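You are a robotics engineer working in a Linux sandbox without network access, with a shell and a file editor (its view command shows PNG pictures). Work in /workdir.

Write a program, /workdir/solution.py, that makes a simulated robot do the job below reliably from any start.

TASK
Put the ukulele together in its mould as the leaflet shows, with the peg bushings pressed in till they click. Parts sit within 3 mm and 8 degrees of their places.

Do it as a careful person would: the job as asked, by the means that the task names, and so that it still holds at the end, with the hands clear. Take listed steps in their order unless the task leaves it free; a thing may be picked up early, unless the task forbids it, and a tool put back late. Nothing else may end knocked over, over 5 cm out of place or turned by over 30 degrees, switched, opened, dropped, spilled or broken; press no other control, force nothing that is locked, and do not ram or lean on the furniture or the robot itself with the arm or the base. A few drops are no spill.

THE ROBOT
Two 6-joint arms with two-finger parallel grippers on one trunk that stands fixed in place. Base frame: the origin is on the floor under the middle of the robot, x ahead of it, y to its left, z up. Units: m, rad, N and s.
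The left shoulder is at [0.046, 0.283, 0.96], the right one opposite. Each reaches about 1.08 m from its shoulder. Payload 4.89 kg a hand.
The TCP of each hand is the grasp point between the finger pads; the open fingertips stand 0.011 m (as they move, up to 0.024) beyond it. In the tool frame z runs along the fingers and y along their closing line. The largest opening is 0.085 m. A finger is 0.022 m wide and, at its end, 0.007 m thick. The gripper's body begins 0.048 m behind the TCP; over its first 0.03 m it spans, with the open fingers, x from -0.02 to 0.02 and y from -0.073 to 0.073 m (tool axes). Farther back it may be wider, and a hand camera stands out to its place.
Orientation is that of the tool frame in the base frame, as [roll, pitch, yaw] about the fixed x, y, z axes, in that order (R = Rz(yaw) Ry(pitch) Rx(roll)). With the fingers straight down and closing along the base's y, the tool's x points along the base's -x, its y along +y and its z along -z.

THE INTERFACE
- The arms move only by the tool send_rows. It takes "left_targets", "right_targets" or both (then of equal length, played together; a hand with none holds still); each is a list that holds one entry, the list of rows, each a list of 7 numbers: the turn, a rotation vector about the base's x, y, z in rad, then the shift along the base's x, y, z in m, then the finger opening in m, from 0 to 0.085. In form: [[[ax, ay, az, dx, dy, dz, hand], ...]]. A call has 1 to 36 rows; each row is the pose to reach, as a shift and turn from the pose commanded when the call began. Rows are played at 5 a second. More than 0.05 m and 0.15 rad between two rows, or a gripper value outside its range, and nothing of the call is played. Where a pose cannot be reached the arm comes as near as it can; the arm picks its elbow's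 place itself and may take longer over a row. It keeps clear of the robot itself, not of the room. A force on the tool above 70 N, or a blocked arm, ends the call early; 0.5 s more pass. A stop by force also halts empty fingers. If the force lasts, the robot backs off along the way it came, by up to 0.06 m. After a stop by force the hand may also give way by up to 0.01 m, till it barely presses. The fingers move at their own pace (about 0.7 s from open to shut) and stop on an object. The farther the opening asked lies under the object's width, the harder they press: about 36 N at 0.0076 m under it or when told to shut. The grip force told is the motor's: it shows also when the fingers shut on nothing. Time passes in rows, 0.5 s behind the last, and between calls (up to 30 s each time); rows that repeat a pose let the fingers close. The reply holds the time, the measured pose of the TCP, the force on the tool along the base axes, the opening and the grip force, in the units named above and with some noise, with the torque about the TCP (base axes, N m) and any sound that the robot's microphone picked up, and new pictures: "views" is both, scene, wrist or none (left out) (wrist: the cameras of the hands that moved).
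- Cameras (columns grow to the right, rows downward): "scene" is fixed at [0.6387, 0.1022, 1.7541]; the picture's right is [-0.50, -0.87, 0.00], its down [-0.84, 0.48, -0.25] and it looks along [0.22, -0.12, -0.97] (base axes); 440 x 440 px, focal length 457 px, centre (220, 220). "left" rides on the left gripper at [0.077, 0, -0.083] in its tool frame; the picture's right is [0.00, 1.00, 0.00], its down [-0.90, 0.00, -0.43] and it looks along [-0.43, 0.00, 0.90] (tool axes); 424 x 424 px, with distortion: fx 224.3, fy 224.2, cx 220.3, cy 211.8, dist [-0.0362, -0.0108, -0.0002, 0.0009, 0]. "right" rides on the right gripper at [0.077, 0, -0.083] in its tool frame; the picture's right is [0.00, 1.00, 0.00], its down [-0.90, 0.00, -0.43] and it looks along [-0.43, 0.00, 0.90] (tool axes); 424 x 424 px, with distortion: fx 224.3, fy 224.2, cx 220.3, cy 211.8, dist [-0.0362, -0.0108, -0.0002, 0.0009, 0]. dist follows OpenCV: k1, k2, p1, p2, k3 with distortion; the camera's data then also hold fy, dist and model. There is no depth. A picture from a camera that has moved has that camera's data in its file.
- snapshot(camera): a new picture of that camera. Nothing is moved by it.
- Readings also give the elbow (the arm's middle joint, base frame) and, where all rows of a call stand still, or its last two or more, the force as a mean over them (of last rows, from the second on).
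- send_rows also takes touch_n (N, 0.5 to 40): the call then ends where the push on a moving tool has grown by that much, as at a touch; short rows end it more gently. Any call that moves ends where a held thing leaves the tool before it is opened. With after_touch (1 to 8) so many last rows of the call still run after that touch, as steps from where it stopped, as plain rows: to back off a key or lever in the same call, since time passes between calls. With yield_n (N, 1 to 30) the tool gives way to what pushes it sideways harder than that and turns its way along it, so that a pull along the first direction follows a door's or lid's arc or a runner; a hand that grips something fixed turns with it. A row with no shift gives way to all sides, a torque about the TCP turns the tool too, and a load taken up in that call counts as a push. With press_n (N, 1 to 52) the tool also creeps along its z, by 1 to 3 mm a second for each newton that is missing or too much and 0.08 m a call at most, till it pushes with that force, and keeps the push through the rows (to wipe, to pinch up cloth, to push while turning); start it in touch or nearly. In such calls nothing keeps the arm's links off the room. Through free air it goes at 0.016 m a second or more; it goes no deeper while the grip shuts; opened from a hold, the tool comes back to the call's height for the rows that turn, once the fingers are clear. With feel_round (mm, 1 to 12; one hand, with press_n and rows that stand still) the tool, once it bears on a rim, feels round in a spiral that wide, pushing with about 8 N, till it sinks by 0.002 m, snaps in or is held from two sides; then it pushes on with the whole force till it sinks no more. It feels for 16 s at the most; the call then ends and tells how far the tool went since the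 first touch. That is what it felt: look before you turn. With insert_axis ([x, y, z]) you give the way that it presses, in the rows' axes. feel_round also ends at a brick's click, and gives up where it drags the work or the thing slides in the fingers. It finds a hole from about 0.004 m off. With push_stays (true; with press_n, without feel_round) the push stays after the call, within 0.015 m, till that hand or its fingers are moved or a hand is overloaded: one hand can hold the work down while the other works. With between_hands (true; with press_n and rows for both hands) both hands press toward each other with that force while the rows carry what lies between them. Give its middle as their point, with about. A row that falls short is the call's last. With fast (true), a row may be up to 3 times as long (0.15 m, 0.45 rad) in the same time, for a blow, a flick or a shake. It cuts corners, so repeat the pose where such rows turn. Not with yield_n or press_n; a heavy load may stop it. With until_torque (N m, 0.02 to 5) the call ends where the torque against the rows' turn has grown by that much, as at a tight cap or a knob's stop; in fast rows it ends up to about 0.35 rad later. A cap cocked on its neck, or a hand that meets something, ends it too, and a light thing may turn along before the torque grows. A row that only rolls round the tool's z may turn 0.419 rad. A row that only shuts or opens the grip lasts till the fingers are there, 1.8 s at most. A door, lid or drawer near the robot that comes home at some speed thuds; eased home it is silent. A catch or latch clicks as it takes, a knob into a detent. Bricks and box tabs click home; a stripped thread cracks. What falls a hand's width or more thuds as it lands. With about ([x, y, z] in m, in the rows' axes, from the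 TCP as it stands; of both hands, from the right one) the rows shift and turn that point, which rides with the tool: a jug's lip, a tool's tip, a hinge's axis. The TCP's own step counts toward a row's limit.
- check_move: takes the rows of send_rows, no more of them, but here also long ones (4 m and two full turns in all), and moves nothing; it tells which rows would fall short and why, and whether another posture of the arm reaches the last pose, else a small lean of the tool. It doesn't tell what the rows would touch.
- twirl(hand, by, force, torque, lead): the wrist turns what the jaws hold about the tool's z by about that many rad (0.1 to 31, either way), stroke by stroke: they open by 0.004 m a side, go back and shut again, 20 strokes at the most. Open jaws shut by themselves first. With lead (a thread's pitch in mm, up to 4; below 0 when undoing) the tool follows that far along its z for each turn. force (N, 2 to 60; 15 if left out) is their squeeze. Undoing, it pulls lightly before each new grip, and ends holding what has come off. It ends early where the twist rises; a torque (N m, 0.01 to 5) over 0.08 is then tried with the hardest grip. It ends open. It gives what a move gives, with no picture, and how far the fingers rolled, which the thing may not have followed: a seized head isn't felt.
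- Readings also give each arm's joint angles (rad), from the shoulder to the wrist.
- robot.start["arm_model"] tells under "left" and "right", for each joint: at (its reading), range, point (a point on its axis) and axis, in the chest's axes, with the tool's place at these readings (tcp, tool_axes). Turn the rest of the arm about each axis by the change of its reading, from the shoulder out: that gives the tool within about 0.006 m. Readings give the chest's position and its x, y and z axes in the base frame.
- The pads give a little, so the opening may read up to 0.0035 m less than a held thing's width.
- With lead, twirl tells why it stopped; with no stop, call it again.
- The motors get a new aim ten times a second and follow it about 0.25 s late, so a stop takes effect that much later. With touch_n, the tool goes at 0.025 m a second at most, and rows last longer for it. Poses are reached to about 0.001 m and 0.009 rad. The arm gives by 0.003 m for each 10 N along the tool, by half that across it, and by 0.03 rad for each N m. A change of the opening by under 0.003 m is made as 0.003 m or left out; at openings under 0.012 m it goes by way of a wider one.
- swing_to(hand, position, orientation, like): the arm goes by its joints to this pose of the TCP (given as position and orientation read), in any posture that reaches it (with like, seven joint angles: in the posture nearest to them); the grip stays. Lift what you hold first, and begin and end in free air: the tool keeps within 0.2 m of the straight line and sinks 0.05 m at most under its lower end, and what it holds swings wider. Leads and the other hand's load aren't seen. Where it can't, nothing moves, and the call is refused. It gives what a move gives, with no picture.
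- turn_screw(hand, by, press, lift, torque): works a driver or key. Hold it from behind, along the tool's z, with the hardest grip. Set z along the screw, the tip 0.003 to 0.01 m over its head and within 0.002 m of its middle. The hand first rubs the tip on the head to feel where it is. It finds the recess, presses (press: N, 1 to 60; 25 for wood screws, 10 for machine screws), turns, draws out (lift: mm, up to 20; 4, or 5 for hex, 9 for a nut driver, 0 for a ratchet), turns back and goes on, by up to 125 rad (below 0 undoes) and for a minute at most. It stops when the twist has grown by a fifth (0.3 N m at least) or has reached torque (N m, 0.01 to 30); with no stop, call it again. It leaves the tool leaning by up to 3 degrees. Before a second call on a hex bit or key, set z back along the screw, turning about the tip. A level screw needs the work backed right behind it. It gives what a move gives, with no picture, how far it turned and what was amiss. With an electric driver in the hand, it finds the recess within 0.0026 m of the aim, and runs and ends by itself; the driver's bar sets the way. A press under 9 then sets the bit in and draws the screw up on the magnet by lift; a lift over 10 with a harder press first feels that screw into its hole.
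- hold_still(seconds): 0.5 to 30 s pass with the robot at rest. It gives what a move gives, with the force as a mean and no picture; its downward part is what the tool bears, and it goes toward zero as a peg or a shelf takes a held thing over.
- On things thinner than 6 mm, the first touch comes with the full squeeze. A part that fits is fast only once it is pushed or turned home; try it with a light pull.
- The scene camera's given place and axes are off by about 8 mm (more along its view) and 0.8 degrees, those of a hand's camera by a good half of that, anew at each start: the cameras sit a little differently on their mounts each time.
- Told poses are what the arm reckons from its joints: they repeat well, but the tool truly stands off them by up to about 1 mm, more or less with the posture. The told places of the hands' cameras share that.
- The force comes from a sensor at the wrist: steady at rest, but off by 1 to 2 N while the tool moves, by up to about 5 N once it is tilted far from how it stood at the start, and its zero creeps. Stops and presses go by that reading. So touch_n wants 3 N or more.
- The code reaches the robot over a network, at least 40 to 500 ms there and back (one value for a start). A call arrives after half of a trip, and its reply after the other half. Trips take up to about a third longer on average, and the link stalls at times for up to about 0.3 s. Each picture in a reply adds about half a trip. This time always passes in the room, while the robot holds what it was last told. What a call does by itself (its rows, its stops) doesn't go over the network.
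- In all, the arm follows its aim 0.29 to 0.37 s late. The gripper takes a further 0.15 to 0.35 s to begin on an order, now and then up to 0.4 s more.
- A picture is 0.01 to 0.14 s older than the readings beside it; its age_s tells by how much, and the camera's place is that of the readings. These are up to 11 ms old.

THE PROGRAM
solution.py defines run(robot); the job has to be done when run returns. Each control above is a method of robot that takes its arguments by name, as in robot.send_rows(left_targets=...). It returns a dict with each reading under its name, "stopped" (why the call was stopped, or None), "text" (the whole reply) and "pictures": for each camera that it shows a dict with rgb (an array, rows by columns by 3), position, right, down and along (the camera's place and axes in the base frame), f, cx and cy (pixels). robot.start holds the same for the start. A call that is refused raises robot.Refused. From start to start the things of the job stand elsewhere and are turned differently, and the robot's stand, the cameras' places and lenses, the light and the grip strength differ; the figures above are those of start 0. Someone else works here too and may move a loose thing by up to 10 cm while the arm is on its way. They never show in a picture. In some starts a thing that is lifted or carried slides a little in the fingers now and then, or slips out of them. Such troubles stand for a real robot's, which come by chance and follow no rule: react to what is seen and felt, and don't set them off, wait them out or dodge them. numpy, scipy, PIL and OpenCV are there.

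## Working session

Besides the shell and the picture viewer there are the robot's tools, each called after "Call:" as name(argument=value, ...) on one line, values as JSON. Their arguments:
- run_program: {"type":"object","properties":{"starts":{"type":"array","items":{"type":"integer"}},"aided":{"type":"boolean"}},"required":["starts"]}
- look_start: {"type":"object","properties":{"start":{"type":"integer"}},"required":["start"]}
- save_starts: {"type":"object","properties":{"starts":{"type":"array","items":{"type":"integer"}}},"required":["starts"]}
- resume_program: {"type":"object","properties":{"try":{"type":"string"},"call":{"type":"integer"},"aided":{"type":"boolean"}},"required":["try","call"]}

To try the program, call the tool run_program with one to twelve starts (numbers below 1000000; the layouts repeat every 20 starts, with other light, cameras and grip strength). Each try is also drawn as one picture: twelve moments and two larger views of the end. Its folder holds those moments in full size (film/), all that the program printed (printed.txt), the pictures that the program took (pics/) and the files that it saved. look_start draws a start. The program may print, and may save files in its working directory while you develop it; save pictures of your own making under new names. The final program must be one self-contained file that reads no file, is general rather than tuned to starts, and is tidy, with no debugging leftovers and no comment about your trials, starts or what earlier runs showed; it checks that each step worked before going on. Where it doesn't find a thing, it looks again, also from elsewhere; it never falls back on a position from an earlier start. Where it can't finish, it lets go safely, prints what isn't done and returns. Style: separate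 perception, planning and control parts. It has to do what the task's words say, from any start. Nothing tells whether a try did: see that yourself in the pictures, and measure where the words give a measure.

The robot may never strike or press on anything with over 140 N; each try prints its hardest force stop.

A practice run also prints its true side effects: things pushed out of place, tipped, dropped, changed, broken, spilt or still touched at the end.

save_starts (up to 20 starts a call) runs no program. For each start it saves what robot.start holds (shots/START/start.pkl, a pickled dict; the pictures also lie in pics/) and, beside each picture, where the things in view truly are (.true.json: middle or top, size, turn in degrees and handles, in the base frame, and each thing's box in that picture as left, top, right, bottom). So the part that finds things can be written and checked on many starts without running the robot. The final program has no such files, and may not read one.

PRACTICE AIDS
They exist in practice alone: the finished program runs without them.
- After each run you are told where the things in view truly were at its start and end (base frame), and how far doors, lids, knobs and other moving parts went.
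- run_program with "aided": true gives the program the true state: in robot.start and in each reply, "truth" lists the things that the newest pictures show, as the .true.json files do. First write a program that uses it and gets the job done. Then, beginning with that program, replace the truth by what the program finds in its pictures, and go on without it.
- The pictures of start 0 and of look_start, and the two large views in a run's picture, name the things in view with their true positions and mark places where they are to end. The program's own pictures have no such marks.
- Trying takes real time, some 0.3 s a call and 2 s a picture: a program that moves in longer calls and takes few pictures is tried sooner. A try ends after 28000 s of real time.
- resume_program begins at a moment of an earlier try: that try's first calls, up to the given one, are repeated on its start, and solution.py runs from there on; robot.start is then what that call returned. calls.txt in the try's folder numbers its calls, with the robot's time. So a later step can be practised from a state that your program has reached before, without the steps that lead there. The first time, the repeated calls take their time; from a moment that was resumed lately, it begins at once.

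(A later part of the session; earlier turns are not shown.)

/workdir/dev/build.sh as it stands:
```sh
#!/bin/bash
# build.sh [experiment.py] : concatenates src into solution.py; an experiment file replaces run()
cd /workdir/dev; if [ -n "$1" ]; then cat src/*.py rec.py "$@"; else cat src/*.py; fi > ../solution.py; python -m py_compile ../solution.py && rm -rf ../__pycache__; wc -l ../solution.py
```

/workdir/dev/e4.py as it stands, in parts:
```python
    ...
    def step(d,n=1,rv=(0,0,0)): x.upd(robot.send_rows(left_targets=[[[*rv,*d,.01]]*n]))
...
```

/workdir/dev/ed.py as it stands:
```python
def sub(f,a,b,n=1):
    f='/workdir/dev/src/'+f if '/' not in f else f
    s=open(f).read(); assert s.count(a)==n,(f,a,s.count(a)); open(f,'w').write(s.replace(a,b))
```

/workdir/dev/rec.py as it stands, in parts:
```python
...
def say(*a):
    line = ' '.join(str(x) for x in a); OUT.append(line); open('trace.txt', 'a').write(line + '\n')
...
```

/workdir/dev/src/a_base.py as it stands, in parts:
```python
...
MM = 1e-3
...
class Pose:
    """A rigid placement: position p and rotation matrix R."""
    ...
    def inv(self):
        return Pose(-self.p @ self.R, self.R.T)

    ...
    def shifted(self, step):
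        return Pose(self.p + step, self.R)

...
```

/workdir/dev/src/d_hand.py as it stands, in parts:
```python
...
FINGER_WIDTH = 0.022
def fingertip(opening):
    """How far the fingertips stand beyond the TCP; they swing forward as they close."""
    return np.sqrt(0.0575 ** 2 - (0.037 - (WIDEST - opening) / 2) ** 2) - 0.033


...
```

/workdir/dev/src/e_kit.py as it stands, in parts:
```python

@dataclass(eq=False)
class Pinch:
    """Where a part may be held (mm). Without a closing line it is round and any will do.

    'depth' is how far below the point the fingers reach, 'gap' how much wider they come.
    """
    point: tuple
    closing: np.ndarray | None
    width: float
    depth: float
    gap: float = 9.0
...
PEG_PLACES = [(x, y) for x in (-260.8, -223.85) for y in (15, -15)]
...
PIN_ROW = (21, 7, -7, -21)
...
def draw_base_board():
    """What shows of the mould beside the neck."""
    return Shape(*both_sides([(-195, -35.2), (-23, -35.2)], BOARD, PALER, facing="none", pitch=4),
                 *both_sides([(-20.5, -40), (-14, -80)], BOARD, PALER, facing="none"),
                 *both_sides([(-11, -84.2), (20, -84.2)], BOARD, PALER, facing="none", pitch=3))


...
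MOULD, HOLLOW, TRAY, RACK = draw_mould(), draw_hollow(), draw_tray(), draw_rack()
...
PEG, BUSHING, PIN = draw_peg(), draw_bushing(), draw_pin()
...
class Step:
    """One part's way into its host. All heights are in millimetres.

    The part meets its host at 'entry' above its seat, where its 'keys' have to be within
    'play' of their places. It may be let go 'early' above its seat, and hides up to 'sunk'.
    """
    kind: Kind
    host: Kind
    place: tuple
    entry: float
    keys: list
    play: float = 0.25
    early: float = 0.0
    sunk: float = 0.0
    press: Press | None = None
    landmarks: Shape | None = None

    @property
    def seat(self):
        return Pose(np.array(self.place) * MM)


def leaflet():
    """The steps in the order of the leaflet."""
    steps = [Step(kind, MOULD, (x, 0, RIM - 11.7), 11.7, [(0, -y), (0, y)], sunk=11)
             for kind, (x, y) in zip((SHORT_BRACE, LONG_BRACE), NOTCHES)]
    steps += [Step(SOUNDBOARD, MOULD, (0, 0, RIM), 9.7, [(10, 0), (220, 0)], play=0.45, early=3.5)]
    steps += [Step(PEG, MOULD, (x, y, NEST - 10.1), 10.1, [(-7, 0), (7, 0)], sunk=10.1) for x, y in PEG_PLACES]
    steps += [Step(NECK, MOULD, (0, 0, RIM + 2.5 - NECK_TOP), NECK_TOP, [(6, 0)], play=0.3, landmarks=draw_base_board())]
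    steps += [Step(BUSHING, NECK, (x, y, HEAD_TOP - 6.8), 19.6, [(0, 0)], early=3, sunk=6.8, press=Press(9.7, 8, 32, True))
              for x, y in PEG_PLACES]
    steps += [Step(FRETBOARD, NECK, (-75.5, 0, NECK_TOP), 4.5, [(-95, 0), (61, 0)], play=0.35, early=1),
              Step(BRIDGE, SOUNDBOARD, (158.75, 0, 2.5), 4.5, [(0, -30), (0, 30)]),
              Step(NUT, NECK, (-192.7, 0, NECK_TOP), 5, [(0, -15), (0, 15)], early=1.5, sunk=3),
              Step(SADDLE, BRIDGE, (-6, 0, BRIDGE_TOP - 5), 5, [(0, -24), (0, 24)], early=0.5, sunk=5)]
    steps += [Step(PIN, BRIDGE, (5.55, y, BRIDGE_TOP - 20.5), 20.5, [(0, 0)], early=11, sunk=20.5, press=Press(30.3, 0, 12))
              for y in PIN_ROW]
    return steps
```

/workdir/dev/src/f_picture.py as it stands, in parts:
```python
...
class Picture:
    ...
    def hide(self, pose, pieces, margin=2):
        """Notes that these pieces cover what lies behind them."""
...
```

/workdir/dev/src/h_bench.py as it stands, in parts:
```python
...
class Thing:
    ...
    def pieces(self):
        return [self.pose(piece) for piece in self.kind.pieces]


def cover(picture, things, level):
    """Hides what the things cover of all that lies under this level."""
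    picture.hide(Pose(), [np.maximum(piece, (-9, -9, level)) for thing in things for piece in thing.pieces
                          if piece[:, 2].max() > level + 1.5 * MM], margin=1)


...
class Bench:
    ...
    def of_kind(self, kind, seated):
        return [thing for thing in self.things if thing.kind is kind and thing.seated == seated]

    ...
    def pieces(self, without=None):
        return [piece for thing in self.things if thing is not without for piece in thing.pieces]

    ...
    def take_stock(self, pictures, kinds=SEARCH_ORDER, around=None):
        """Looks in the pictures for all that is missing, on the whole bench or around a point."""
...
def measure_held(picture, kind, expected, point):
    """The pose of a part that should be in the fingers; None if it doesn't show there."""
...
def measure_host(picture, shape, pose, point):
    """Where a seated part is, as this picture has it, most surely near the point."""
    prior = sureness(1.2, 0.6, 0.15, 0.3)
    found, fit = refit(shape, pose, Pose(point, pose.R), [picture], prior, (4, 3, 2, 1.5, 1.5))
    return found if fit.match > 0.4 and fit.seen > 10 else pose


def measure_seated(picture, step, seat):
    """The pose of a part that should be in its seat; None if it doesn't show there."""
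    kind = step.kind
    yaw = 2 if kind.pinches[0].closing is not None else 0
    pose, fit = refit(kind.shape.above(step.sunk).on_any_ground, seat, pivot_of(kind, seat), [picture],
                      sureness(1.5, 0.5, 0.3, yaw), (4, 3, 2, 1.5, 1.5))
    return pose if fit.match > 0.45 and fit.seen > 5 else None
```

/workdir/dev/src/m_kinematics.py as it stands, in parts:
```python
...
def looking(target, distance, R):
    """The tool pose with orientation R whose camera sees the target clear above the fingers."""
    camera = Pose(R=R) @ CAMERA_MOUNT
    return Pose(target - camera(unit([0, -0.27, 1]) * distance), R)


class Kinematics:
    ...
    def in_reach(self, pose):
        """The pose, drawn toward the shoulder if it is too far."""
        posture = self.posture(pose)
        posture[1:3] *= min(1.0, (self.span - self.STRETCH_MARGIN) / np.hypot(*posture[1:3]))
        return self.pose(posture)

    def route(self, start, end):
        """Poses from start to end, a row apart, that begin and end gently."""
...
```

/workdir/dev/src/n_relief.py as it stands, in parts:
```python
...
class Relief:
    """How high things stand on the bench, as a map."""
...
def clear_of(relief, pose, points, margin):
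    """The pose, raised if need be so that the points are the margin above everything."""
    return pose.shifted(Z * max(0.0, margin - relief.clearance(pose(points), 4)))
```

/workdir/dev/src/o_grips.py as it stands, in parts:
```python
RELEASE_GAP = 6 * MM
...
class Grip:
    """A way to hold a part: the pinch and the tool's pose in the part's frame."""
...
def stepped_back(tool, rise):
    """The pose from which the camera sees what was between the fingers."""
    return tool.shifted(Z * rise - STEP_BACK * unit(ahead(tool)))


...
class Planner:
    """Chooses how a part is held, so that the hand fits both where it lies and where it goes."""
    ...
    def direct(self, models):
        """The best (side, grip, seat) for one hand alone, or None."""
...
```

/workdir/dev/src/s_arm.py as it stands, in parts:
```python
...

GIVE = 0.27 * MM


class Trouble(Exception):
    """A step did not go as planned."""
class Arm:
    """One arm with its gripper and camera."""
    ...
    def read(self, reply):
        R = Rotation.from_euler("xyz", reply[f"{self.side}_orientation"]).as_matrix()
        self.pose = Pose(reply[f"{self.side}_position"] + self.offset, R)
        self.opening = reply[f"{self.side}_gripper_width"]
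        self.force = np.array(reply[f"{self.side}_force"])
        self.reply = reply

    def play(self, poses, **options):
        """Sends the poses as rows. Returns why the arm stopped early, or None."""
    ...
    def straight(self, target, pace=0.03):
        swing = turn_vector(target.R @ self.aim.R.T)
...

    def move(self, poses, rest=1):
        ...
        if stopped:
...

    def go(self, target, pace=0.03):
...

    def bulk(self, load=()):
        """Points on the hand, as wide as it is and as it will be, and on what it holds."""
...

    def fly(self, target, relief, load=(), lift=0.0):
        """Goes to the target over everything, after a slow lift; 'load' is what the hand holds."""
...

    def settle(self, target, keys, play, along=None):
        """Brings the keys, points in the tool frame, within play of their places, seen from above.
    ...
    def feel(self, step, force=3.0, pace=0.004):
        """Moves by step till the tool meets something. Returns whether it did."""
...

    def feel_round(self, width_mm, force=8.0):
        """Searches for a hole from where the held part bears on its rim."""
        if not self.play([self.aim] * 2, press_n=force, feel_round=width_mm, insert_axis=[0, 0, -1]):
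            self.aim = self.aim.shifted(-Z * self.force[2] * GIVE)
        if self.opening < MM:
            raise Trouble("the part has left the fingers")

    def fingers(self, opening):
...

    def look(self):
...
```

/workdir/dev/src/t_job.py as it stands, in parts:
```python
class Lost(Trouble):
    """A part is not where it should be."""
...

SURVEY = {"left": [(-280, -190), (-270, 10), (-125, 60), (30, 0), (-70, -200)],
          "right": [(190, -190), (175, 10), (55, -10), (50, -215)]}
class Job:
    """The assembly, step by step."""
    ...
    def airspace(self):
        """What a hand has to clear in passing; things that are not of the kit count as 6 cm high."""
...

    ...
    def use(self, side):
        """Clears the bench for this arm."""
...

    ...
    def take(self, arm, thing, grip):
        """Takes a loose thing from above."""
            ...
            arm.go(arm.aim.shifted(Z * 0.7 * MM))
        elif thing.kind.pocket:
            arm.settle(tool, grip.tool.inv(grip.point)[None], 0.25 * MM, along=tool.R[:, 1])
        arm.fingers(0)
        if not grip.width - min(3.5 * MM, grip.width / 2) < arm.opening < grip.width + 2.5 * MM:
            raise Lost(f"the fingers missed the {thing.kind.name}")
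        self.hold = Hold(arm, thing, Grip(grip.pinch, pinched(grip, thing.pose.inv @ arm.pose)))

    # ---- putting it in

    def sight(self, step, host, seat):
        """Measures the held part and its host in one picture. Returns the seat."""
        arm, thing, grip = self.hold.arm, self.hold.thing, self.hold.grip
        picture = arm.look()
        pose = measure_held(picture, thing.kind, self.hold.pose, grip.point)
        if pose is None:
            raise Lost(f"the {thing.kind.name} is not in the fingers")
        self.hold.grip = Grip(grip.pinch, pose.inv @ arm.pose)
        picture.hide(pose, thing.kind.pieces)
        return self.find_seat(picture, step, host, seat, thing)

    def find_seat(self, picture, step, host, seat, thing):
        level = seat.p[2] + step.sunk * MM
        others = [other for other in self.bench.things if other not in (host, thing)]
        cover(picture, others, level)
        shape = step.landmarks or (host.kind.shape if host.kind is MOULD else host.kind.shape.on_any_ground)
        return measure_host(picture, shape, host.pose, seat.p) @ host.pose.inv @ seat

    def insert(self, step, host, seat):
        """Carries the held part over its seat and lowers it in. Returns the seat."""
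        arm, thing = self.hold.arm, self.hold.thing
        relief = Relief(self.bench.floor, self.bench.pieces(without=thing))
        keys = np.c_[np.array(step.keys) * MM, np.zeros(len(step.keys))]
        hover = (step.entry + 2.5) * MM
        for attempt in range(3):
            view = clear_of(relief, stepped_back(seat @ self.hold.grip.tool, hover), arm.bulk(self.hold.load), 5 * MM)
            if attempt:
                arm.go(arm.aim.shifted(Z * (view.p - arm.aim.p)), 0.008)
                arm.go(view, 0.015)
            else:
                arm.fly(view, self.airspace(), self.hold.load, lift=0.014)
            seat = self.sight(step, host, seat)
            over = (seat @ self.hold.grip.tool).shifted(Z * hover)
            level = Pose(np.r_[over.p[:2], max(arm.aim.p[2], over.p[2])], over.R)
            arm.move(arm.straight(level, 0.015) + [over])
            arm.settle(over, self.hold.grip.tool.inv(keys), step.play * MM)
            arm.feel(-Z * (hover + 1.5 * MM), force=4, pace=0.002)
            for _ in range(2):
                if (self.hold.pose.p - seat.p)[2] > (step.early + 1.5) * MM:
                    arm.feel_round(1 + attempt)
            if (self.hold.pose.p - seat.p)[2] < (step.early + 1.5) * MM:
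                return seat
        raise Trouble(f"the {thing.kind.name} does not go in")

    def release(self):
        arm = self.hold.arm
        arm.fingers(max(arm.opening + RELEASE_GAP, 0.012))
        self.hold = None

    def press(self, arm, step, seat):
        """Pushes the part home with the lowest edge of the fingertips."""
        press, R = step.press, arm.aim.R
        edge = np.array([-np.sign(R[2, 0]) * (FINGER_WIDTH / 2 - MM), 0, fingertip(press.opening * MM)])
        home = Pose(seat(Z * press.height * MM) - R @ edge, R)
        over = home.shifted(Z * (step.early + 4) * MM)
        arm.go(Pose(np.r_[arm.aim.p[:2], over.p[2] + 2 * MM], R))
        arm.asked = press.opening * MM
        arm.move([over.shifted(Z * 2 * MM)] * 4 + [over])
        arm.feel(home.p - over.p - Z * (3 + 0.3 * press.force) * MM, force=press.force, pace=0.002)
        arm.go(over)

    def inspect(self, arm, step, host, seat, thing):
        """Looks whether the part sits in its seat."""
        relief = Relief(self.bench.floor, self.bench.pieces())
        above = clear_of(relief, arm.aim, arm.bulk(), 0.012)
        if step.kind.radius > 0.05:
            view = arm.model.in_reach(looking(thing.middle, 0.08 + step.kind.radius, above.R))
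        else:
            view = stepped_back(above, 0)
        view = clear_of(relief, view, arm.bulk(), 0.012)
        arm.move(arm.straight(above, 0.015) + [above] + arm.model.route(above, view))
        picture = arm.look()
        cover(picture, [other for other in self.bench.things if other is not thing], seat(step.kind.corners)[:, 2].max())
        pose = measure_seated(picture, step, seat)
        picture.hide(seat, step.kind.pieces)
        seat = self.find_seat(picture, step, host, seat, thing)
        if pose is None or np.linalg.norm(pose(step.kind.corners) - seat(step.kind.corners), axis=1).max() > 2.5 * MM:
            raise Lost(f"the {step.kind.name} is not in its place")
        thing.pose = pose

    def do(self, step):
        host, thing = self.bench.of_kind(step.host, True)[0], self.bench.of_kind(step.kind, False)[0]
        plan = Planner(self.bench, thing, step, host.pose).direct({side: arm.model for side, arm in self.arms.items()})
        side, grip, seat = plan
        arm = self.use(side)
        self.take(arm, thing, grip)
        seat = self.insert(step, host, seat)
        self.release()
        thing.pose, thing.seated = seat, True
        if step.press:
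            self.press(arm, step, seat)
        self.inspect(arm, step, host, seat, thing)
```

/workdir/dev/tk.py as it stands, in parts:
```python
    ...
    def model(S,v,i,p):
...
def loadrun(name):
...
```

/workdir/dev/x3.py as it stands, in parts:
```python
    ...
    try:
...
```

```bash
cd /workdir; cat dev/tk.py; ls start0/pics shots/0 shots/0/pics; cat shots/0/pics/000_scene.true.json | head -c 5000
```

```text
# dev toolkit
import sys,os,pickle,glob
for f in sorted(glob.glob('/workdir/dev/src/*.py')): exec(compile(open(f).read(),f,'exec'))
from PIL import Image,ImageDraw
np.set_printoptions(suppress=True,linewidth=200,precision=2)
def told(pic):
    u,_,v=np.linalg.svd(np.array([pic['right'],pic['down'],pic['along']]).T); return Pose(pic['position'],u@v)
def overlay(pic,items,scale=4,pad=15,size=None,gamma=.8):
    """items: (shape, placed in camera frame)"""
    A=[]
    for shape,placed in items:
        e=shape(placed.inv.p); e=e.only(pic.shows(pic.pixels(placed(e.point))))
        if len(e.point)==0: continue
        at,n=pic.normals(e,placed); off,w=pic.find_edges(at,n,e.tint,1.5); A.append((at,(abs(off)<.8)&(w>.2)))
    at=np.concatenate([a for a,_ in A]) if A else np.array([[0,0],[423,423.]]); ok=np.concatenate([a for _,a in A]) if A else np.zeros(2,bool)
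    lo=np.maximum(at.min(0)-pad,0).astype(int); hi=np.minimum(at.max(0)+pad,pic.rgb.shape[0]).astype(int)
    if size: scale=size/(hi-lo).max()
    im=Image.fromarray((255*(pic.rgb/255)**gamma).astype(np.uint8)).crop((*lo,*hi)); im=im.resize((int(im.width*scale),int(im.height*scale)),Image.BICUBIC); d=ImageDraw.Draw(im)
    for p,o in zip((at-lo+.5)*scale,ok): d.ellipse([p[0]-1,p[1]-1,p[0]+1,p[1]+1],fill=(0,255,255) if o else (255,0,255))
    return im
def tile(ims,out,W=1320,names=None):
    x=y=h=0; pos=[]
    for i in ims:
        if x+i.width>W and x>0: x=0;y+=h;h=0
        pos.append((x,y)); x+=i.width; h=max(h,i.height)
    M=Image.new('RGB',(W,y+h))
    for k,(i,p) in enumerate(zip(ims,pos)):
        M.paste(i,p)
        if names: ImageDraw.Draw(M).text((p[0]+2,p[1]+2),str(names[k]),fill=(255,255,0))
    M.save(f'/workdir/v/{out}.png')
def survey():
    G=pickle.load(open('/workdir/dev/g2.pkl','rb')); P={}
    for s,fn in {'0':'004_start0','21':'010_start21','0b':'005_start0'}.items():
        for e in pickle.load(open(f'/workdir/runs/{fn}/log.pkl','rb')):
            m=CAMERA_MOUNT.nudged(G['mounts'][s.rstrip('b'),e['hand']]); t=told(e['pic'])@CAMERA_MOUNT.inv; n=(s,e['name'])
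            if n in G['cams']: t=Pose(*G['cams'][n])@m.inv
            P[s+e['name']]=Picture(e['pic'],t@m,t,e['w'])
    return P,{k:Pose(*v) for k,v in G['poses'].items()}
def zoom(p,point,mm=30,size=330,gamma=.7,marks=()):
    c=p.project(np.array(point,float)); r=mm*MM*p.focal[0]/p.camera.inv(np.array(point,float))[2]; s=size/(2*r)
    M=np.array([[s,0,size/2-s*c[0]],[0,s,size/2-s*c[1]]]); o=cv2.warpAffine(p.rgb,M,(size,size),flags=cv2.INTER_CUBIC)
    im=Image.fromarray((255*(np.clip(o,0,255)/255)**gamma).astype(np.uint8)); d=ImageDraw.Draw(im)
    for shape,pose in marks:
        e=shape(pose.inv(p.camera.p))
        if len(e.point):
            for u in p.project(pose(e.point))@M[:,:2].T+M[:,2]: d.ellipse([u[0]-.8,u[1]-.8,u[0]+.8,u[1]+.8],fill='cyan')
    return im
def orthoview(p,pose,z,u0,u1,v0,v1,res=.1,step=5,gamma=.6,plane='xy'):
    U,V=np.meshgrid(np.arange(u0,u1,res),np.arange(v0,v1,res)); P=pose(np.stack([U,V,0*U+z] if plane=='xy' else [U,0*U+z,-V] if plane=='xz' else [0*U+z,U,-V],-1)*MM)
    o=cv2.remap(p.rgb,p.project(P).astype(np.float32),None,cv2.INTER_CUBIC)
    im=Image.fromarray((255*(np.clip(o,0,255)/255)**gamma).astype(np.uint8)); d=ImageDraw.Draw(im)
    for u in range(-300,300,step):
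        d.text(((u-u0)/res-8,14),str(u),fill='yellow'); d.text((0,(u-v0)/res-5),str(u),fill='yellow')
        for v in range(-100,100,step):
            x,y=(u-u0)/res,(v-v0)/res; d.line([x-2,y,x+2,y],fill='cyan'); d.line([x,y-2,x,y+2],fill='cyan')
    return im
def dimfit(make,D,inst,sig={},psig=(1,1,.1,1,1,1),spans=(3,2,1.5,1.5),hide=True):
    """inst: [(pose,[pictures])]; fits dims and poses by nearest model point"""
    keys=list(D); n=len(keys); v=np.zeros(n+6*len(inst)); s=np.r_[[sig.get(k,2.) for k in keys],np.tile(psig,len(inst))]
    dd=lambda v:{k:D[k]+v[i] for i,k in enumerate(keys)}; po=lambda v,i:inst[i][0].nudged(v[n+6*i:n+6*i+6]*MM)
    def model(S,v,i,p):
        pl=p.camera.inv@po(v,i); e=S(pl.inv.p); return e,*p.normals(e,pl)
    for span in spans:
        S=make(type('g',(),dd(v))); obs=[]
        for i,(_,ps) in enumerate(inst):
            for p in ps:
                if hide: p.clear[:]=1; p.hide(p.tool,hand_pieces(p.opening))
                e,at,nm=model(S,v,i,p); ok=p.shows(at)
                if ok.any(): off,w=p.find_edges(at[ok],nm[ok],e.tint[ok],span); obs.append((i,p,at[ok],nm[ok],off,w))
        def res(v,only=None):
            S=make(type('g',(),dd(v))); out=[]
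            for i,p,at,nm,off,w in obs:
                if only is not None and i!=only: out.append(0*off); continue
                e,a2,n2=model(S,v,i,p); j=(((at[:,None]-a2)**2).sum(2)+20*(1-nm@n2.T)).argmin(1); out.append(np.sum((a2[j]-at)*unit(n2[j]+nm),1))
            return np.concatenate(out)
        J=np.array([np.clip(res(v+np.eye(len(v))[k]*.1,None if k<n else (k-n)//6)/.1,-4,4) for k in range(len(v))]).T; R=np.concatenate([o[4] for o in obs]); W=np.concatenate([o[5] for o in obs]); dv=0*v
        for j in range(6):
            r=R-J@dv; t=W/(1+(r/((1 if j<2 else .35)*span))**2)**2/.4**2; H=J.T@(J*t[:,None])+np.diag(s**-2.); dv=np.linalg.solve(H,J.T@(t*R)-v/s**2)
        v+=dv
    sd=np.sqrt(np.diag(np.linalg.inv(H))); print(' '.join(f'{k}={x:.2f}({e:.2f})' for (k,x),e in zip(dd(v).items(),sd)),'match',np.mean((abs(r)<.8)&(W>.2)).round(2))
    return make(type('g',(),dd(v))),[po(v,i) for i in range(len(inst))]
def loadrun(name):
    return pickle.load(open(f'/workdir/runs/{name}/log.pkl','rb'))
def surveyset(name):
    """calibrated survey pictures of a run (cached)"""
    start,log=loadrun(name); P={'left':[],'right':[]}; w={s:start[s+'_gripper_width'] for s in P}
    for m,kw,r in log:
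        if m=='snapshot':
            s=kw['camera']; tm=Arm(type('r',(),dict(start=start)),s).told_mount; d=r['pictures'][s]; P[s].append(Picture(d,None,told_pose(d)@tm.inv,w[s]))
    fn=f'/workdir/runs/{name}/cal.pkl'
    if not os.path.exists(fn):
        d=start['pictures']['scene']; mould=find_mould(Picture(d,told_pose(d)))[0]; C={}
        for s in P:
            m,mould,fit=calibrate(P[s][:5],mould); C[s]=(m.p,m.R,mould.p,mould.R); print(name,s,fit.values[:6]*1e3,fit.match)
        pickle.dump(C,open(fn,'wb'))
    C=pickle.load(open(fn,'rb')); mould=Pose(*C['left'][2:])
    for s in P:
        for p in P[s]: p.tool=p.tool.shifted(mould.p-C[s][2]); p.aim(Pose(*C[s][:2]))
    return P['left']+P['right'],mould
shots/0:
pics
start.pkl

shots/0/pics:
000_left.json
000_left.png
000_left.true.json
000_right.json
000_right.png
000_right.true.json
000_scene.json
000_scene.png
000_scene.true.json

start0/pics:
000_left.json
000_left.png
000_right.json
000_right.png
000_scene.json
000_scene.png
{"time_s": 0.0, "things": [{"name": "short brace", "centre": [1.025, 0.117, 0.754], "size": [0.007, 0.122, 0.012], "yaw": 1.0, "tilt": 0, "foot_top_z": [0.748, 0.759], "box": [109, 174, 157, 203]}, {"name": "long brace", "centre": [1.074, 0.113, 0.754], "size": [0.007, 0.158, 0.012], "yaw": 5.0, "tilt": 0, "foot_top_z": [0.748, 0.76], "box": [95, 151, 155, 190]}, {"name": "soundboard", "centre": [0.757, 0.241, 0.756], "size": [0.24, 0.164, 0.007], "yaw": -90.0, "tilt": 0, "foot_top_z": [0.752, 0.759], "box": [82, 268, 195, 367]}, {"name": "ukulele neck", "centre": [0.885, 0.194, 0.768], "size": [0.301, 0.057, 0.056], "yaw": -90.0, "tilt": 0, "foot_top_z": [0.74, 0.796], "box": [63, 213, 193, 297]}, {"name": "fretboard", "centre": [0.701, -0.131, 0.754], "size": [0.229, 0.047, 0.005],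 "yaw": -90.0, "tilt": 0, "foot_top_z": [0.752, 0.757], "box": [251, 221, 348, 288]}, {"name": "bridge", "centre": [0.699, 0.05, 0.744], "size": [0.024, 0.07, 0.008], "yaw": 20.0, "tilt": 0, "foot_top_z": [0.74, 0.749], "box": [216, 282, 243, 313]}, {"name": "tuning peg", "centre": [0.813, 0.055, 0.769], "size": [0.016, 0.013, 0.051], "yaw": -90.0, "tilt": 0, "foot_top_z": [0.744, 0.795], "box": [198, 249, 205, 256]}, {"name": "tuning peg", "centre": [0.813, 0.013, 0.769], "size": [0.016, 0.013, 0.051], "yaw": -90.0, "tilt": 0, "foot_top_z": [0.744, 0.795], "box": [215, 239, 222, 247]}, {"name": "tuning peg", "centre": [0.813, -0.029, 0.769], "size": [0.016, 0.013, 0.051], "yaw": -90.0, "tilt": 0, "foot_top_z": [0.744, 0.795], "box": [231, 230, 238, 238]}, {"name": "tuning peg", "centre": [0.813, -0.071, 0.769], "size": [0.016, 0.013, 0.051], "yaw": -90.0, "tilt": 0, "foot_top_z": [0.744, 0.795], "box": [247, 220, 254, 229]}, {"name": "string nut", "centre": [0.777, -0.115, 0.756], "size": [0.005, 0.036, 0.009], "yaw": 0.0, "tilt": 1, "foot_top_z": [0.751, 0.76], "box": [268, 224, 283, 234]}, {"name": "saddle", "centre": [0.777, -0.2, 0.756], "size": [0.003, 0.05, 0.011], "yaw": 0.0, "tilt": 0, "foot_top_z": [0.751, 0.762], "box": [298, 205, 317, 218]}, {"name": "peg bushing", "centre": [0.813, -0.159, 0.759], "size": [0.013, 0.012, 0.01], "yaw": -90.0, "tilt": 0, "foot_top_z": [0.754, 0.763]}, {"name": "peg bushing", "centre": [0.801, -0.188, 0.759], "size": [0.013, 0.012, 0.01], "yaw": -88.0, "tilt": 0, "foot_top_z": [0.754, 0.763]}, {"name": "peg bushing", "centre": [0.813, -0.231, 0.759], "size": [0.013, 0.012, 0.01], "yaw": -90.0, "tilt": 0, "foot_top_z": [0.754, 0.763]}, {"name": "green plug", "centre": [0.715, -0.308, 0.746], "size": [0.013, 0.013, 0.073], "yaw":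 90.0, "tilt": 90, "foot_top_z": [0.74, 0.753], "box": [351, 199, 371, 226]}]}
```

View /workdir/start0/pics/000_scene.png

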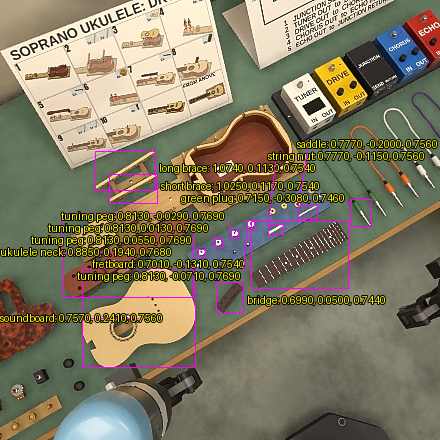

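```bash
cd /workdir/dev; cat > q3.py <<'E'
from tk import *
start,log=loadrun(sys.argv[1]); a,b=int(sys.argv[2]),int(sys.argv[3]); s=sys.argv[4] if len(sys.argv)>4 else 'left'
np.set_printoptions(precision=3)
for i,(m,kw,r) in enumerate(log):
    if a<=i<=b and m=='send_rows' and s+'_targets' in kw:
        rows=np.array(kw[s+'_targets'][0])
        print(i,len(rows),np.array(r[s+'_position'])*1e3,'F',r[s+'_force'],'T',r[s+'_torque'],r[s+'_gripper_width'],kw.get('press_n',''),kw.get('touch_n',''),(r['stopped'] or '')[:20],r.get('heard',''))
E
python q3.py 016_start37 114 135; echo; python q3.py 016_start22 116 128; grep -A22 "STEP 7" ../runs/016_start37/trace.txt | cut -c1-170
```

```text
115 5 [885.  176.9 800.1] F [-0.3, 0.6, -1.6] T [-0.19, -0.03, 0.02] 0.0536    
116 1 [885. 177. 800.] F [-0.3, 0.7, -1.7] T [-0.22, -0.03, 0.01] 0.0536  4  
117 2 [885.1 177.  800.2] F [-0.2, 0.6, -1.5] T [-0.19, -0.03, 0.0] 0.0404    
118 14 [959.9 138.1 869.1] F [-0.5, 0.1, -2.8] T [-0.15, -0.04, 0.03] 0.0404    
120 4 [960.5 116.  869.1] F [-1.5, 0.3, -3.3] T [-0.23, -0.16, 0.1] 0.0404    
121 2 [960.3 116.2 869.6] F [-0.8, 0.6, -3.1] T [-0.23, -0.08, 0.05] 0.0404    
122 29 [960.6 116.9 858.6] F [-0.5, 1.8, -3.1] T [-0.44, -0.04, -0.01] 0.0404  4 stopped in row 9 (le 
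123 2 [960.6 120.8 844.2] F [-2.7, 2.8, 5.3] T [-0.36, -0.04, -0.16] 0.04 8.0   
124 2 [959.3 120.5 831.7] F [-0.4, -0.7, -3.5] T [-0.16, -0.09, 0.04] 0.04 8.0  stopped in row 2 (le 
125 6 [957.7 110.5 861. ] F [1.4, -20.6, -17.5] T [-0.09, -0.09, 0.01] 0.04    
126 3 [959.1 133.  867.7] F [1.5, -1.4, -5.1] T [-0.24, -0.08, 0.08] 0.0392   stopped in row 3 (le 

117 5 [885.8 162.8 800.3] F [0.5, -0.7, -0.6] T [0.0, 0.06, -0.02] 0.0544    
118 1 [885.9 162.9 800.5] F [0.8, -0.8, -0.4] T [0.03, 0.1, -0.05] 0.0544  4  
119 2 [885.9 162.9 800.7] F [1.3, -1.2, -0.3] T [0.08, 0.12, -0.07] 0.0408    
120 14 [959.8 124.6 869.9] F [1.6, -0.8, -1.3] T [0.04, 0.17, -0.13] 0.0408    
122 4 [960.4 103.3 870.7] F [1.0, 0.1, -1.4] T [-0.05, 0.13, -0.07] 0.0408    
123 2 [960.5 103.1 870.2] F [1.6, -0.7, -1.3] T [0.03, 0.17, -0.12] 0.0408    
124 29 [960.3 103.  815.4] F [1.5, -1.2, -0.1] T [0.12, 0.17, -0.12] 0.0408  4  
125 2 [960.2 103.  814.3] F [1.4, -0.7, -0.4] T [0.02, 0.15, -0.09] 0.0468    
126 9 [960.1 257.9 868.1] F [1.8, -0.8, -1.0] T [-0.02, 0.19, -0.15] 0.0468    
128 18 [794.3 -89.7 801.2] F [0.9, -0.5, 0.7] T [0.11, 0.13, 0.02] 0.0199    
STEP 7 neck call 111 t 228.5
   relocate [-0.46 -0.1  -0.45  0.01  1.86  1.04] sd [0.07 0.12 0.15 5.45 1.3  0.35] m0.85 n434
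   feel 4 asked 0.0 went [ 0.   0.1 -0.1] False F [-0.3  0.7 -1.7] w 0.0536
   fingers 0.0 40.4 F [-0.2  0.6 -1.5]
   measure_held [ 0.24 -0.07 -0.08  0.75 -0.92  0.8 ] sd [0.3  0.04 0.21 6.07 3.34 0.66] m0.92 n112
   measure_host [ 0.    0.05 -0.35  0.   -0.02  0.16] sd [1.2  0.16 0.31 2.61 2.61 4.99] m1.00 n20
   settle 1 [ 0.25 -0.04 -0.47]
   feel 4 asked -56.1 went [  0.3   0.7 -11. ] True F [-0.5  1.8 -3.1] w 0.0404
   ! the left tool went since the first touch: [0.0002, 0.0003, -0.0012]
   round (1,) went [  0.    3.9 -14.4] F [-2.7  2.8  5.3] dt 18.9
   ! the left tool went since the first touch: [-0.0014, -0.0002, -0.0125] stopped in row 2 (left hand): it sank and bears again, or is held from two sides; the commanded
   round (1,) went [ -1.3  -0.3 -12.5] F [-0.4 -0.7 -3.5] dt 6.6
   ! stops so far: 1, the hardest at 70 N stopped in row 3 (left hand): the force on the tool passed its limit at 70 N (the readings are from after the stop); the command
TROUBLE stopped in row 3 (left hand): the force on the tool passed its limit at 70 N (the readings are from after the stop); the commanded pose is now the measured one
```

```bash
cd /workdir/dev; cat > /tmp/p.py <<'E'
import sys; sys.path.insert(0,'/workdir/dev')
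from ed import sub
sub('e_kit.py','''@dataclass
class Press:
    """How a part is pushed home: at which height (mm) on its axis, with what opening and force."""
    height: float
    opening: float
    force: float
    clicks: bool = False


''','')
sub('e_kit.py','''    'play' of their places. It may be let go 'early' above its seat, and hides up to 'sunk'.
''','''    'play' of their places. It may be let go 'early' above its seat, and hides up to 'sunk'.
    A 'lead_in' lists the (x, z) by which it passes its seat on the way down.
''')
sub('e_kit.py','''    press: Press | None = None
''','''    lead_in: tuple = ()
''')
sub('e_kit.py','''[(6, 0)], play=0.3, landmarks=draw_base_board())]''','''[(6, 0)], play=0.4,
                   lead_in=((-1.6, 42), (-0.4, 29)), landmarks=draw_base_board())]''')
sub('e_kit.py','''19.6, [(0, 0)], early=3, sunk=6.8, press=Press(9.7, 8, 32, True))
              for x, y in PEG_PLACES]''','''19.6, [(0, 0)], play=0.3, early=8, sunk=6.8)
              for x, y in PEG_PLACES]''')
sub('e_kit.py''',''', early=11, sunk=20.5, press=Press(30.3, 0, 12))
              for y in PIN_ROW]''',''', early=11, sunk=20.5) for y in PIN_ROW]''')
sub('s_arm.py','''    def feel_round(self, width_mm, force=8.0):
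        """Searches for a hole from where the held part bears on its rim."""
        if not self.play([self.aim] * 2, press_n=force, feel_round=width_mm, insert_axis=[0, 0, -1]):
            self.aim = self.aim.shifted(-Z * self.force[2] * GIVE)
        if self.opening < MM:
            raise Trouble("the part has left the fingers")
''','''    def push(self, force, rows):
        """Presses straight down for so many rows. Returns what was heard."""
        aim = self.aim
        self.play([aim] * rows, press_n=force, insert_axis=[0, 0, -1])
        self.aim = Pose(np.r_[aim.p[:2], self.pose.p[2]], aim.R)
        return self.reply.get("heard") or ""

    def ease_off(self):
        """Takes back a push, which leaves the arm aiming deeper than it stands."""
        self.push(1, 9)

    def feel_round(self, width_mm, force=8.0):
        """Searches for a hole from where the tool bears on its rim."""
        self.play([self.aim] * 2, press_n=force, feel_round=width_mm, insert_axis=[0, 0, -1])
''')
sub('s_arm.py','''GIVE = 0.27 * MM


''','')
s=open('src/t_job.py').read()
a=s.index('    # ---- putting it in')
s=s[:a]+'''    # ---- putting it in

    def sight(self, step, host, place):
        """Measures the held part and its host in one picture. Returns the seat."""
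        arm, thing, grip = self.hold.arm, self.hold.thing, self.hold.grip
        picture = arm.look()
        pose = measure_held(picture, thing.kind, self.hold.pose, grip.point)
        if pose is None:
            raise Lost(f"the {thing.kind.name} is not in the fingers")
        self.hold.grip = Grip(grip.pinch, pose.inv @ arm.pose)
        picture.hide(pose, thing.kind.pieces)
        return self.find_seat(picture, step, host, place, thing)

    def find_seat(self, picture, step, host, place, thing):
        """The pose that a part should take, as this picture has it; 'place' is that pose in its host."""
        point = host.pose(place.p)
        others = [other for other in self.bench.things if other not in (host, thing)]
        cover(picture, others, point[2] + step.sunk * MM)
        shape = step.landmarks or (host.kind.shape if host.kind is MOULD else host.kind.shape.on_any_ground)
        return measure_host(picture, shape, host.pose, point) @ place

    def lower(self, step, seat, width):
        """Lowers the held part from over its seat. Returns whether it went in."""
        arm, tool = self.hold.arm, seat @ self.hold.grip.tool
        keys = self.hold.grip.tool.inv(np.c_[np.array(step.keys) * MM, np.zeros(len(step.keys))])

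        def passing(x, z):
            return tool.shifted((seat.R[:, 0] * x + Z * z) * MM)

        def is_in():
            return (self.hold.pose.p - seat.p)[2] < (step.early + 1.5) * MM

        over = passing(step.lead_in[0][0] if step.lead_in else 0, step.entry + HOVER)
        arm.move(arm.straight(Pose(np.r_[over.p[:2], max(arm.aim.p[2], over.p[2])], over.R), 0.015) + [over])
        arm.settle(over, keys, step.play * MM)
        for x, z in step.lead_in:
            if arm.feel(passing(x, z).p - over.p, force=3, pace=0.002):
                return False
            over = passing(x, z)
        depth = step.early if step.kind is BUSHING else -1.5
        arm.feel(Z * (tool.p[2] + depth * MM - over.p[2]), force=3 if step.kind is BUSHING else 4, pace=0.002)
        if not is_in() and step.kind.radius < 0.1:
            arm.push(8, 5)
            if not is_in():
                arm.feel_round(width)
                arm.push(8, 5)
            arm.ease_off()
        return is_in()

    def insert(self, step, host, place):
        """Carries the held part over its seat and lowers it in. Returns the seat."""
        arm, thing = self.hold.arm, self.hold.thing
        relief = Relief(self.bench.floor, self.bench.pieces(without=thing))
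        for attempt in range(3):
            view = stepped_back(host.pose @ place @ self.hold.grip.tool, (step.entry + HOVER) * MM)
            view = clear_of(relief, view, arm.bulk(self.hold.load), 5 * MM)
            if attempt:
                arm.go(arm.aim.shifted(Z * (view.p - arm.aim.p)), 0.008)
                arm.go(view, 0.015)
            else:
                arm.fly(view, self.airspace(), self.hold.load, lift=0.014)
            seat = self.sight(step, host, place)
            if self.lower(step, seat, 1 + attempt):
                return seat
        raise Trouble(f"the {thing.kind.name} does not go in")

    def release(self):
        arm = self.hold.arm
        arm.fingers(max(arm.opening + RELEASE_GAP, 0.012))
        self.hold = None

    def press_home(self, arm, seat):
        """Presses on a bushing's flange, a fingertip to each side of the post. Returns whether it clicked."""
        R = arm.aim.R
        edge = np.array([-np.sign(R[2, 0]) * FINGER_WIDTH / 2, 0, fingertip(0.0124)])
        over = Pose(seat(Z * 0.024) - R @ edge, R)
        arm.go(over)
        arm.fingers(0.0075)
        arm.feel(-Z * 0.016)
        if seat.inv(arm.pose(edge))[2] > 0.0125:
            arm.feel_round(2)
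        clicked = "snap" in arm.push(34, 9)
        arm.ease_off()
        arm.fingers(0.014)
        arm.go(over)
        return clicked

    def inspect(self, arm, step, host, place, thing):
        """Looks whether the part sits in its seat."""
        relief = Relief(self.bench.floor, self.bench.pieces())
        above = clear_of(relief, arm.aim, arm.bulk(), 0.012)
        if step.kind.radius > 0.05:
            view = arm.model.in_reach(looking(thing.middle, 0.08 + step.kind.radius, above.R))
        else:
            view = stepped_back(above, 0)
        view = clear_of(relief, view, arm.bulk(), 0.012)
        arm.move(arm.straight(above, 0.015) + [above] + arm.model.route(above, view))
        picture = arm.look()
        cover(picture, [other for other in self.bench.things if other is not thing], thing.pose(step.kind.corners)[:, 2].max())
        pose = measure_seated(picture, step, thing.pose)
        picture.hide(thing.pose, step.kind.pieces)
        seat = self.find_seat(picture, step, host, place, thing)
        if pose is None or np.linalg.norm(pose(step.kind.corners) - seat(step.kind.corners), axis=1).max() > 2.5 * MM:
            raise Lost(f"the {step.kind.name} is not in its place")
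        thing.pose = pose

    def do(self, step):
        host, thing = self.bench.of_kind(step.host, True)[0], self.bench.of_kind(step.kind, False)[0]
        plan = Planner(self.bench, thing, step, host.pose).direct({side: arm.model for side, arm in self.arms.items()})
        side, grip, seat = plan
        place = host.pose.inv @ seat
        arm = self.use(side)
        self.take(arm, thing, grip)
        seat = self.insert(step, host, place)
        self.release()
        thing.pose, thing.seated = seat, True
        if step.kind is BUSHING and not self.press_home(arm, seat):
            raise Trouble("the bushing did not click")
        self.inspect(arm, step, host, place, thing)
'''
s=s.replace('''SURVEY = {''','''HOVER = 2.5
SURVEY = {''')
open('src/t_job.py','w').write(s)
E
python /tmp/p.py
cat >> rec.py <<'E'
_push = Arm.push
def push(self, *a, **k):
    p = self.pose; r = _push(self, *a, **k); say('   push', a, 'went', (self.pose.p - p.p) * 1e3, 'F', self.force, r); return r
Arm.push = push
_lower = Job.lower
def lower(self, step, seat, width):
    r = _lower(self, step, seat, width); say('   lower', r, seat.inv(self.hold.pose.p) * 1e3); return r
Job.lower = lower
E
sed -i "1s#.*#STATE = '/workdir/runs/016_start37/state07.pkl'; FIRST = 7; LAST = 20#" x3.py; ./build.sh x3.py
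```

```text
1764 ../solution.py
```

Call:
resume_program(try="016_start37", call=111)

```text
start 37: the program ran to its end; ended at 348 s after 68 calls; force stops 0; side effects: none; picture: runs/020_start37/film.png
truly, at the start (base frame, m): short brace middle [1.001, 0.086, 0.746], turned 0.0 degrees; long brace middle [1.061, 0.094, 0.754], turned -5.0 degrees; soundboard middle [0.757, 0.241, 0.756], turned -90.0 degrees; ukulele neck middle [0.885, 0.194, 0.768], turned -90.0 degrees; fretboard middle [0.701, -0.131, 0.754], turned -90.0 degrees; bridge middle [0.692, 0.047, 0.744], turned -16.0 degrees; tuning peg middle [0.813, 0.055, 0.769], turned -90.0 degrees; bridge pin middle [0.777, 0.06, 0.759], turned -90.0 degrees; tuning peg middle [0.813, 0.013, 0.769], turned -90.0 degrees; bridge pin middle [0.777, 0.026, 0.759], turned -90.0 degrees; tuning peg middle [0.813, -0.029, 0.769], turned -90.0 degrees; bridge pin middle [0.777, -0.008, 0.759], turned -90.0 degrees; tuning peg middle [0.813, -0.071, 0.769], turned -90.0 degrees; bridge pin middle [0.777, -0.042, 0.759], turned -90.0 degrees; string nut middle [0.777, -0.115, 0.756], turned 0.0 degrees; saddle middle [0.777, -0.2, 0.756], turned 0.0 degrees
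truly, at the end (base frame, m): short brace middle [1.001, 0.086, 0.746], turned 0.0 degrees; long brace middle [1.061, 0.094, 0.754], turned -5.0 degrees; soundboard middle [0.96, -0.125, 0.808], turned -90.0 degrees; ukulele neck middle [0.96, 0.134, 0.783], turned -90.0 degrees; fretboard middle [0.701, -0.131, 0.754], turned -90.0 degrees; bridge middle [0.692, 0.047, 0.744], turned -16.0 degrees; string nut middle [0.777, -0.115, 0.756], turned 0.0 degrees; saddle middle [0.777, -0.2, 0.756], turned 0.0 degrees; peg bushing middle [0.782, -0.149, 0.759], turned -97.0 degrees; peg bushing middle [0.813, -0.231, 0.759], turned -90.0 degrees; green plug middle [0.715, -0.308, 0.746], turned 90.0 degrees; green patch lead middle [0.828, -0.331, 0.743]; green plug middle [0.715, -0.352, 0.746], turned 90.0 degrees; orange plug middle [0.715, -0.398, 0.746], turned 90.0 degrees; orange patch lead middle [0.828, -0.42, 0.743]; orange plug middle [0.715, -0.442, 0.746], turned 90.0 degrees
TROUBLE 10 the peg bushing has moved
```

```bash
cd /workdir; cat runs/020*/trace.txt | cut -c1-150
```

```text
STEP 7 neck call 111 t 0
   relocate [-0.49  0.12 -0.48  0.45  1.44  1.72] sd [0.06 0.12 0.15 5.54 1.26 0.35] m0.84 n434
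   feel 4 asked 0.0 went [-0.1  0.  -0.1] False F [-0.6  0.2 -1.4] w 0.0536
   fingers 0.0 40.4 F [-0.6  0.3 -1.5]
   measure_held [-0.19  0.02 -0.    1.35 -2.62  2.84] sd [0.31 0.04 0.19 5.98 3.27 0.62] m0.91 n112
   measure_host [-0.    0.11 -0.27  0.01  0.06 -0.3 ] sd [1.2  0.16 0.31 2.61 2.61 4.98] m1.00 n20
   settle 2 [-0.23 -0.27 -0.24]
   feel 3 asked -12.6 went [  0.3  -0.1 -12.3] False F [-1.1  0.3 -2.6] w 0.0404
   feel 3 asked -13.0 went [  0.3  -1.  -12.8] False F [-1.3  1.1 -2.9] w 0.0404
   feel 4 asked -30.5 went [  0.1  -0.1 -30.1] False F [-0.8  0.3 -1.1] w 0.0404
   lower True [-0.13  0.46 -0.82]
   fingers 46.4 46.4 F [-0.8  0.3 -1.9]
   measure_seated [-0.15  0.02  0.21  0.18 -2.06 -0.29] sd [0.12 0.11 0.19 4.69 1.71 0.54] m0.89 n236
   measure_host [ 0.    0.06 -0.52  0.66 -0.96 -0.47] sd [1.2  0.13 0.3  2.52 2.25 1.05] m1.00 n106
STEP 8 peg bushing call 129 t 261.0
   relocate [-0.23 -0.59  0.17 -0.02 -0.01  0.  ] sd [0.07 0.07 0.41 1.74 1.75 0.  ] m1.00 n45
   feel 4 asked -9.9 went [ -0.3   0.2 -10.3] False F [-0.6  0.5 -1.8] w 0.0192
   fingers 0.0 12.8 F [-0.9  0.5 -1.8]
   measure_held [ 1.06 -0.    0.01  0.03 -1.29 -0.02] sd [ 0.14  0.12  0.39  8.71 13.89  8.72] m1.00 n27
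   measure_host [ 0.79  0.19  0.23 -0.3  -0.01  2.48] sd [0.18 0.1  0.32 2.59 2.54 1.59] m0.82 n84
   settle 6 [ 0.15 -0.47 -0.33]
   feel 3 asked -14.1 went [  0.    0.7 -14.2] False F [-0.6 -0.2 -2.5] w 0.0128
   lower True [0.24 0.11 7.58]
   fingers 18.8 18.8 F [-0.2  0.  -2.6]
   fingers 7.5 7.6 F [ 0.   1.5 -2. ]
   feel 3.0 asked -16.0 went [  0.2   0.1 -12.7] True F [-0.8  0.7 -0.8] w 0.0076
   ! heard: snap
   push (34, 9) went [ 2.5  1.1 -3.9] F [-4.6  1.1 33.5] snap
   push (1, 9) went [-1.8 -1.2  2.7] F [-0.5  1.1 -0.1] 
   fingers 14.0 14.0 F [-0.6  0.  -2.1]
   measure_seated [ 0.35  0.31  0.19 -0.16 -0.05  0.  ] sd [0.11 0.1  0.48 5.23 5.23 0.  ] m1.00 n32
   measure_host [ 0.27  0.28  0.23 -0.18  0.21  3.63] sd [0.16 0.11 0.33 2.59 2.56 1.45] m0.80 n87
STEP 9 peg bushing call 154 t 302.5
   relocate [-0.14 -0.64  0.12  0.01  0.01  0.  ] sd [0.08 0.08 0.42 1.74 1.74 0.  ] m1.00 n45
   feel 4 asked -9.9 went [ 0.  -0.3 -9. ] False F [-0.1  0.3 -1.8] w 0.0188
   fingers 0.0 12.4 F [-0.1  0.3 -2. ]
   measure_held [-0.94 -0.14  0.04 -0.1   0.23 -0.03] sd [ 0.08  0.12  0.39  8.7  13.69  8.72] m1.00 n26
   measure_host [ 0.25  0.67 -0.04 -0.   -0.12 -0.79] sd [0.14 0.1  0.28 2.57 2.53 1.02] m0.83 n115
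   settle 4 [ 0.31 -0.3   0.11]
   feel 3 asked -14.1 went [ -0.5   0.1 -14.6] False F [-1.  -0.2 -2.3] w 0.0124
   lower True [-0.2  -0.12  7.61]
   fingers 18.4 18.4 F [-1.1 -0.4 -2.2]
   fingers 7.5 7.2 F [-0.7  0.4 -1.7]
   feel 3.0 asked -16.0 went [  0.2  -0.2 -13.2] True F [-1.3  0.2 -1.1] w 0.0072
   ! heard: snap
   push (34, 9) went [ 0.4  0.5 -2.6] F [-7.5  1.9 34.4] snap
   push (1, 9) went [ 0.1 -0.5  0.8] F [-1.4  2.2  0.7] 
   fingers 14.0 14.0 F [-1.2  0.6 -1.9]
   measure_seated [ 0.63 -0.8   0.15  0.19  0.2   0.  ] sd [0.1  0.09 0.48 5.23 5.23 0.  ] m1.00 n34
   measure_host [ 0.66  1.4   0.01 -0.06  0.46 -6.9 ] sd [0.13 0.09 0.28 2.57 2.54 1.04] m0.87 n114
STEP 10 peg bushing call 177 t 342.2
   relocate [ 0.29  0.25 -0.   -0.    0.    0.  ] sd [0.56 0.52 0.43 1.75 1.75 0.  ] m0.11 n45
TROUBLE the peg bushing has moved
```

```bash
cd /workdir/dev; cat > /tmp/p.py <<'E'
import sys; sys.path.insert(0,'/workdir/dev')
from ed import sub
s=open('src/t_job.py').read()
a=s.index('    def do(self, step):')
s=s[:a]+'''    def look_for(self, kind, around):
        """Looks for a missing part, first around a point and then all over the bench."""
        side = "left" if around[1] > -0.08 else "right"
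        pictures = [self.view(side, around + Y * step, 0.2) for step in (-0.04, 0.04)]
        self.bench.take_stock(pictures, [kind], around)

    def fit(self, step, thing):
        host = self.bench.of_kind(step.host, True)[0]
        plan = Planner(self.bench, thing, step, host.pose).direct({side: arm.model for side, arm in self.arms.items()})
        side, grip, seat = plan
        place = host.pose.inv @ seat
        arm = self.use(side)
        self.take(arm, thing, grip)
        seat = self.insert(step, host, place)
        self.release()
        thing.pose, thing.seated = seat, True
        if step.kind is BUSHING and not self.press_home(arm, seat):
            raise Trouble("the bushing did not click")
        self.inspect(arm, step, host, place, thing)

    def do(self, step):
        for _ in range(3):
            thing = self.bench.of_kind(step.kind, False)[0]
            try:
                return self.fit(step, thing)
            except Lost as trouble:
                print(trouble)
                if thing.seated or self.hold:
                    raise
                self.bench.things.remove(thing)
                self.look_for(step.kind, thing.middle)
'''
open('src/t_job.py','w').write(s)
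E
python /tmp/p.py
sed -i "1s#.*#STATE = '/workdir/runs/020_start37/state10.pkl'; FIRST = 10; LAST = 20#" x3.py; ./build.sh x3.py
```

```text
1782 ../solution.py
```

Call:
resume_program(try="020_start37", call=177)

```text
start 37: the program ran to its end; ended at 498 s after 89 calls; force stops 0; side effects: uke fretboard is still touched; picture: runs/021_start37/film.png
truly, at the start (base frame, m): short brace middle [1.001, 0.086, 0.746], turned 0.0 degrees; long brace middle [1.061, 0.094, 0.754], turned -5.0 degrees; soundboard middle [0.757, 0.241, 0.756], turned -90.0 degrees; ukulele neck middle [0.885, 0.194, 0.768], turned -90.0 degrees; fretboard middle [0.701, -0.131, 0.754], turned -90.0 degrees; bridge middle [0.692, 0.047, 0.744], turned -16.0 degrees; tuning peg middle [0.813, 0.055, 0.769], turned -90.0 degrees; bridge pin middle [0.777, 0.06, 0.759], turned -90.0 degrees; tuning peg middle [0.813, 0.013, 0.769], turned -90.0 degrees; bridge pin middle [0.777, 0.026, 0.759], turned -90.0 degrees; tuning peg middle [0.813, -0.029, 0.769], turned -90.0 degrees; bridge pin middle [0.777, -0.008, 0.759], turned -90.0 degrees; tuning peg middle [0.813, -0.071, 0.769], turned -90.0 degrees; bridge pin middle [0.777, -0.042, 0.759], turned -90.0 degrees; string nut middle [0.777, -0.115, 0.756], turned 0.0 degrees; saddle middle [0.777, -0.2, 0.756], turned 0.0 degrees
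truly, at the end (base frame, m): short brace middle [1.001, 0.086, 0.746], turned 0.0 degrees; long brace middle [1.061, 0.094, 0.754], turned -5.0 degrees; soundboard middle [0.96, -0.125, 0.808], turned -90.0 degrees; ukulele neck middle [0.961, 0.135, 0.783], turned -90.0 degrees; fretboard middle [0.959, 0.072, 0.813], turned -89.0 degrees; bridge middle [0.692, 0.047, 0.744], turned -16.0 degrees; bridge pin middle [0.777, 0.06, 0.759], turned -90.0 degrees; bridge pin middle [0.777, 0.026, 0.759], turned -90.0 degrees; bridge pin middle [0.777, -0.008, 0.759], turned -90.0 degrees; bridge pin middle [0.777, -0.042, 0.759], turned -90.0 degrees; string nut middle [0.777, -0.115, 0.756], turned 0.0 degrees; saddle middle [0.777, -0.2, 0.756], turned 0.0 degrees; leaflet middle [1.194, 0.151, 0.873], turned -88.0 degrees; orange plug middle [0.715, -0.398, 0.746], turned 90.0 degrees; green plug middle [0.715, -0.352, 0.746], turned 90.0 degrees; orange plug middle [0.715, -0.442, 0.746], turned 90.0 degrees
TROUBLE 12 the fretboard does not go in
```

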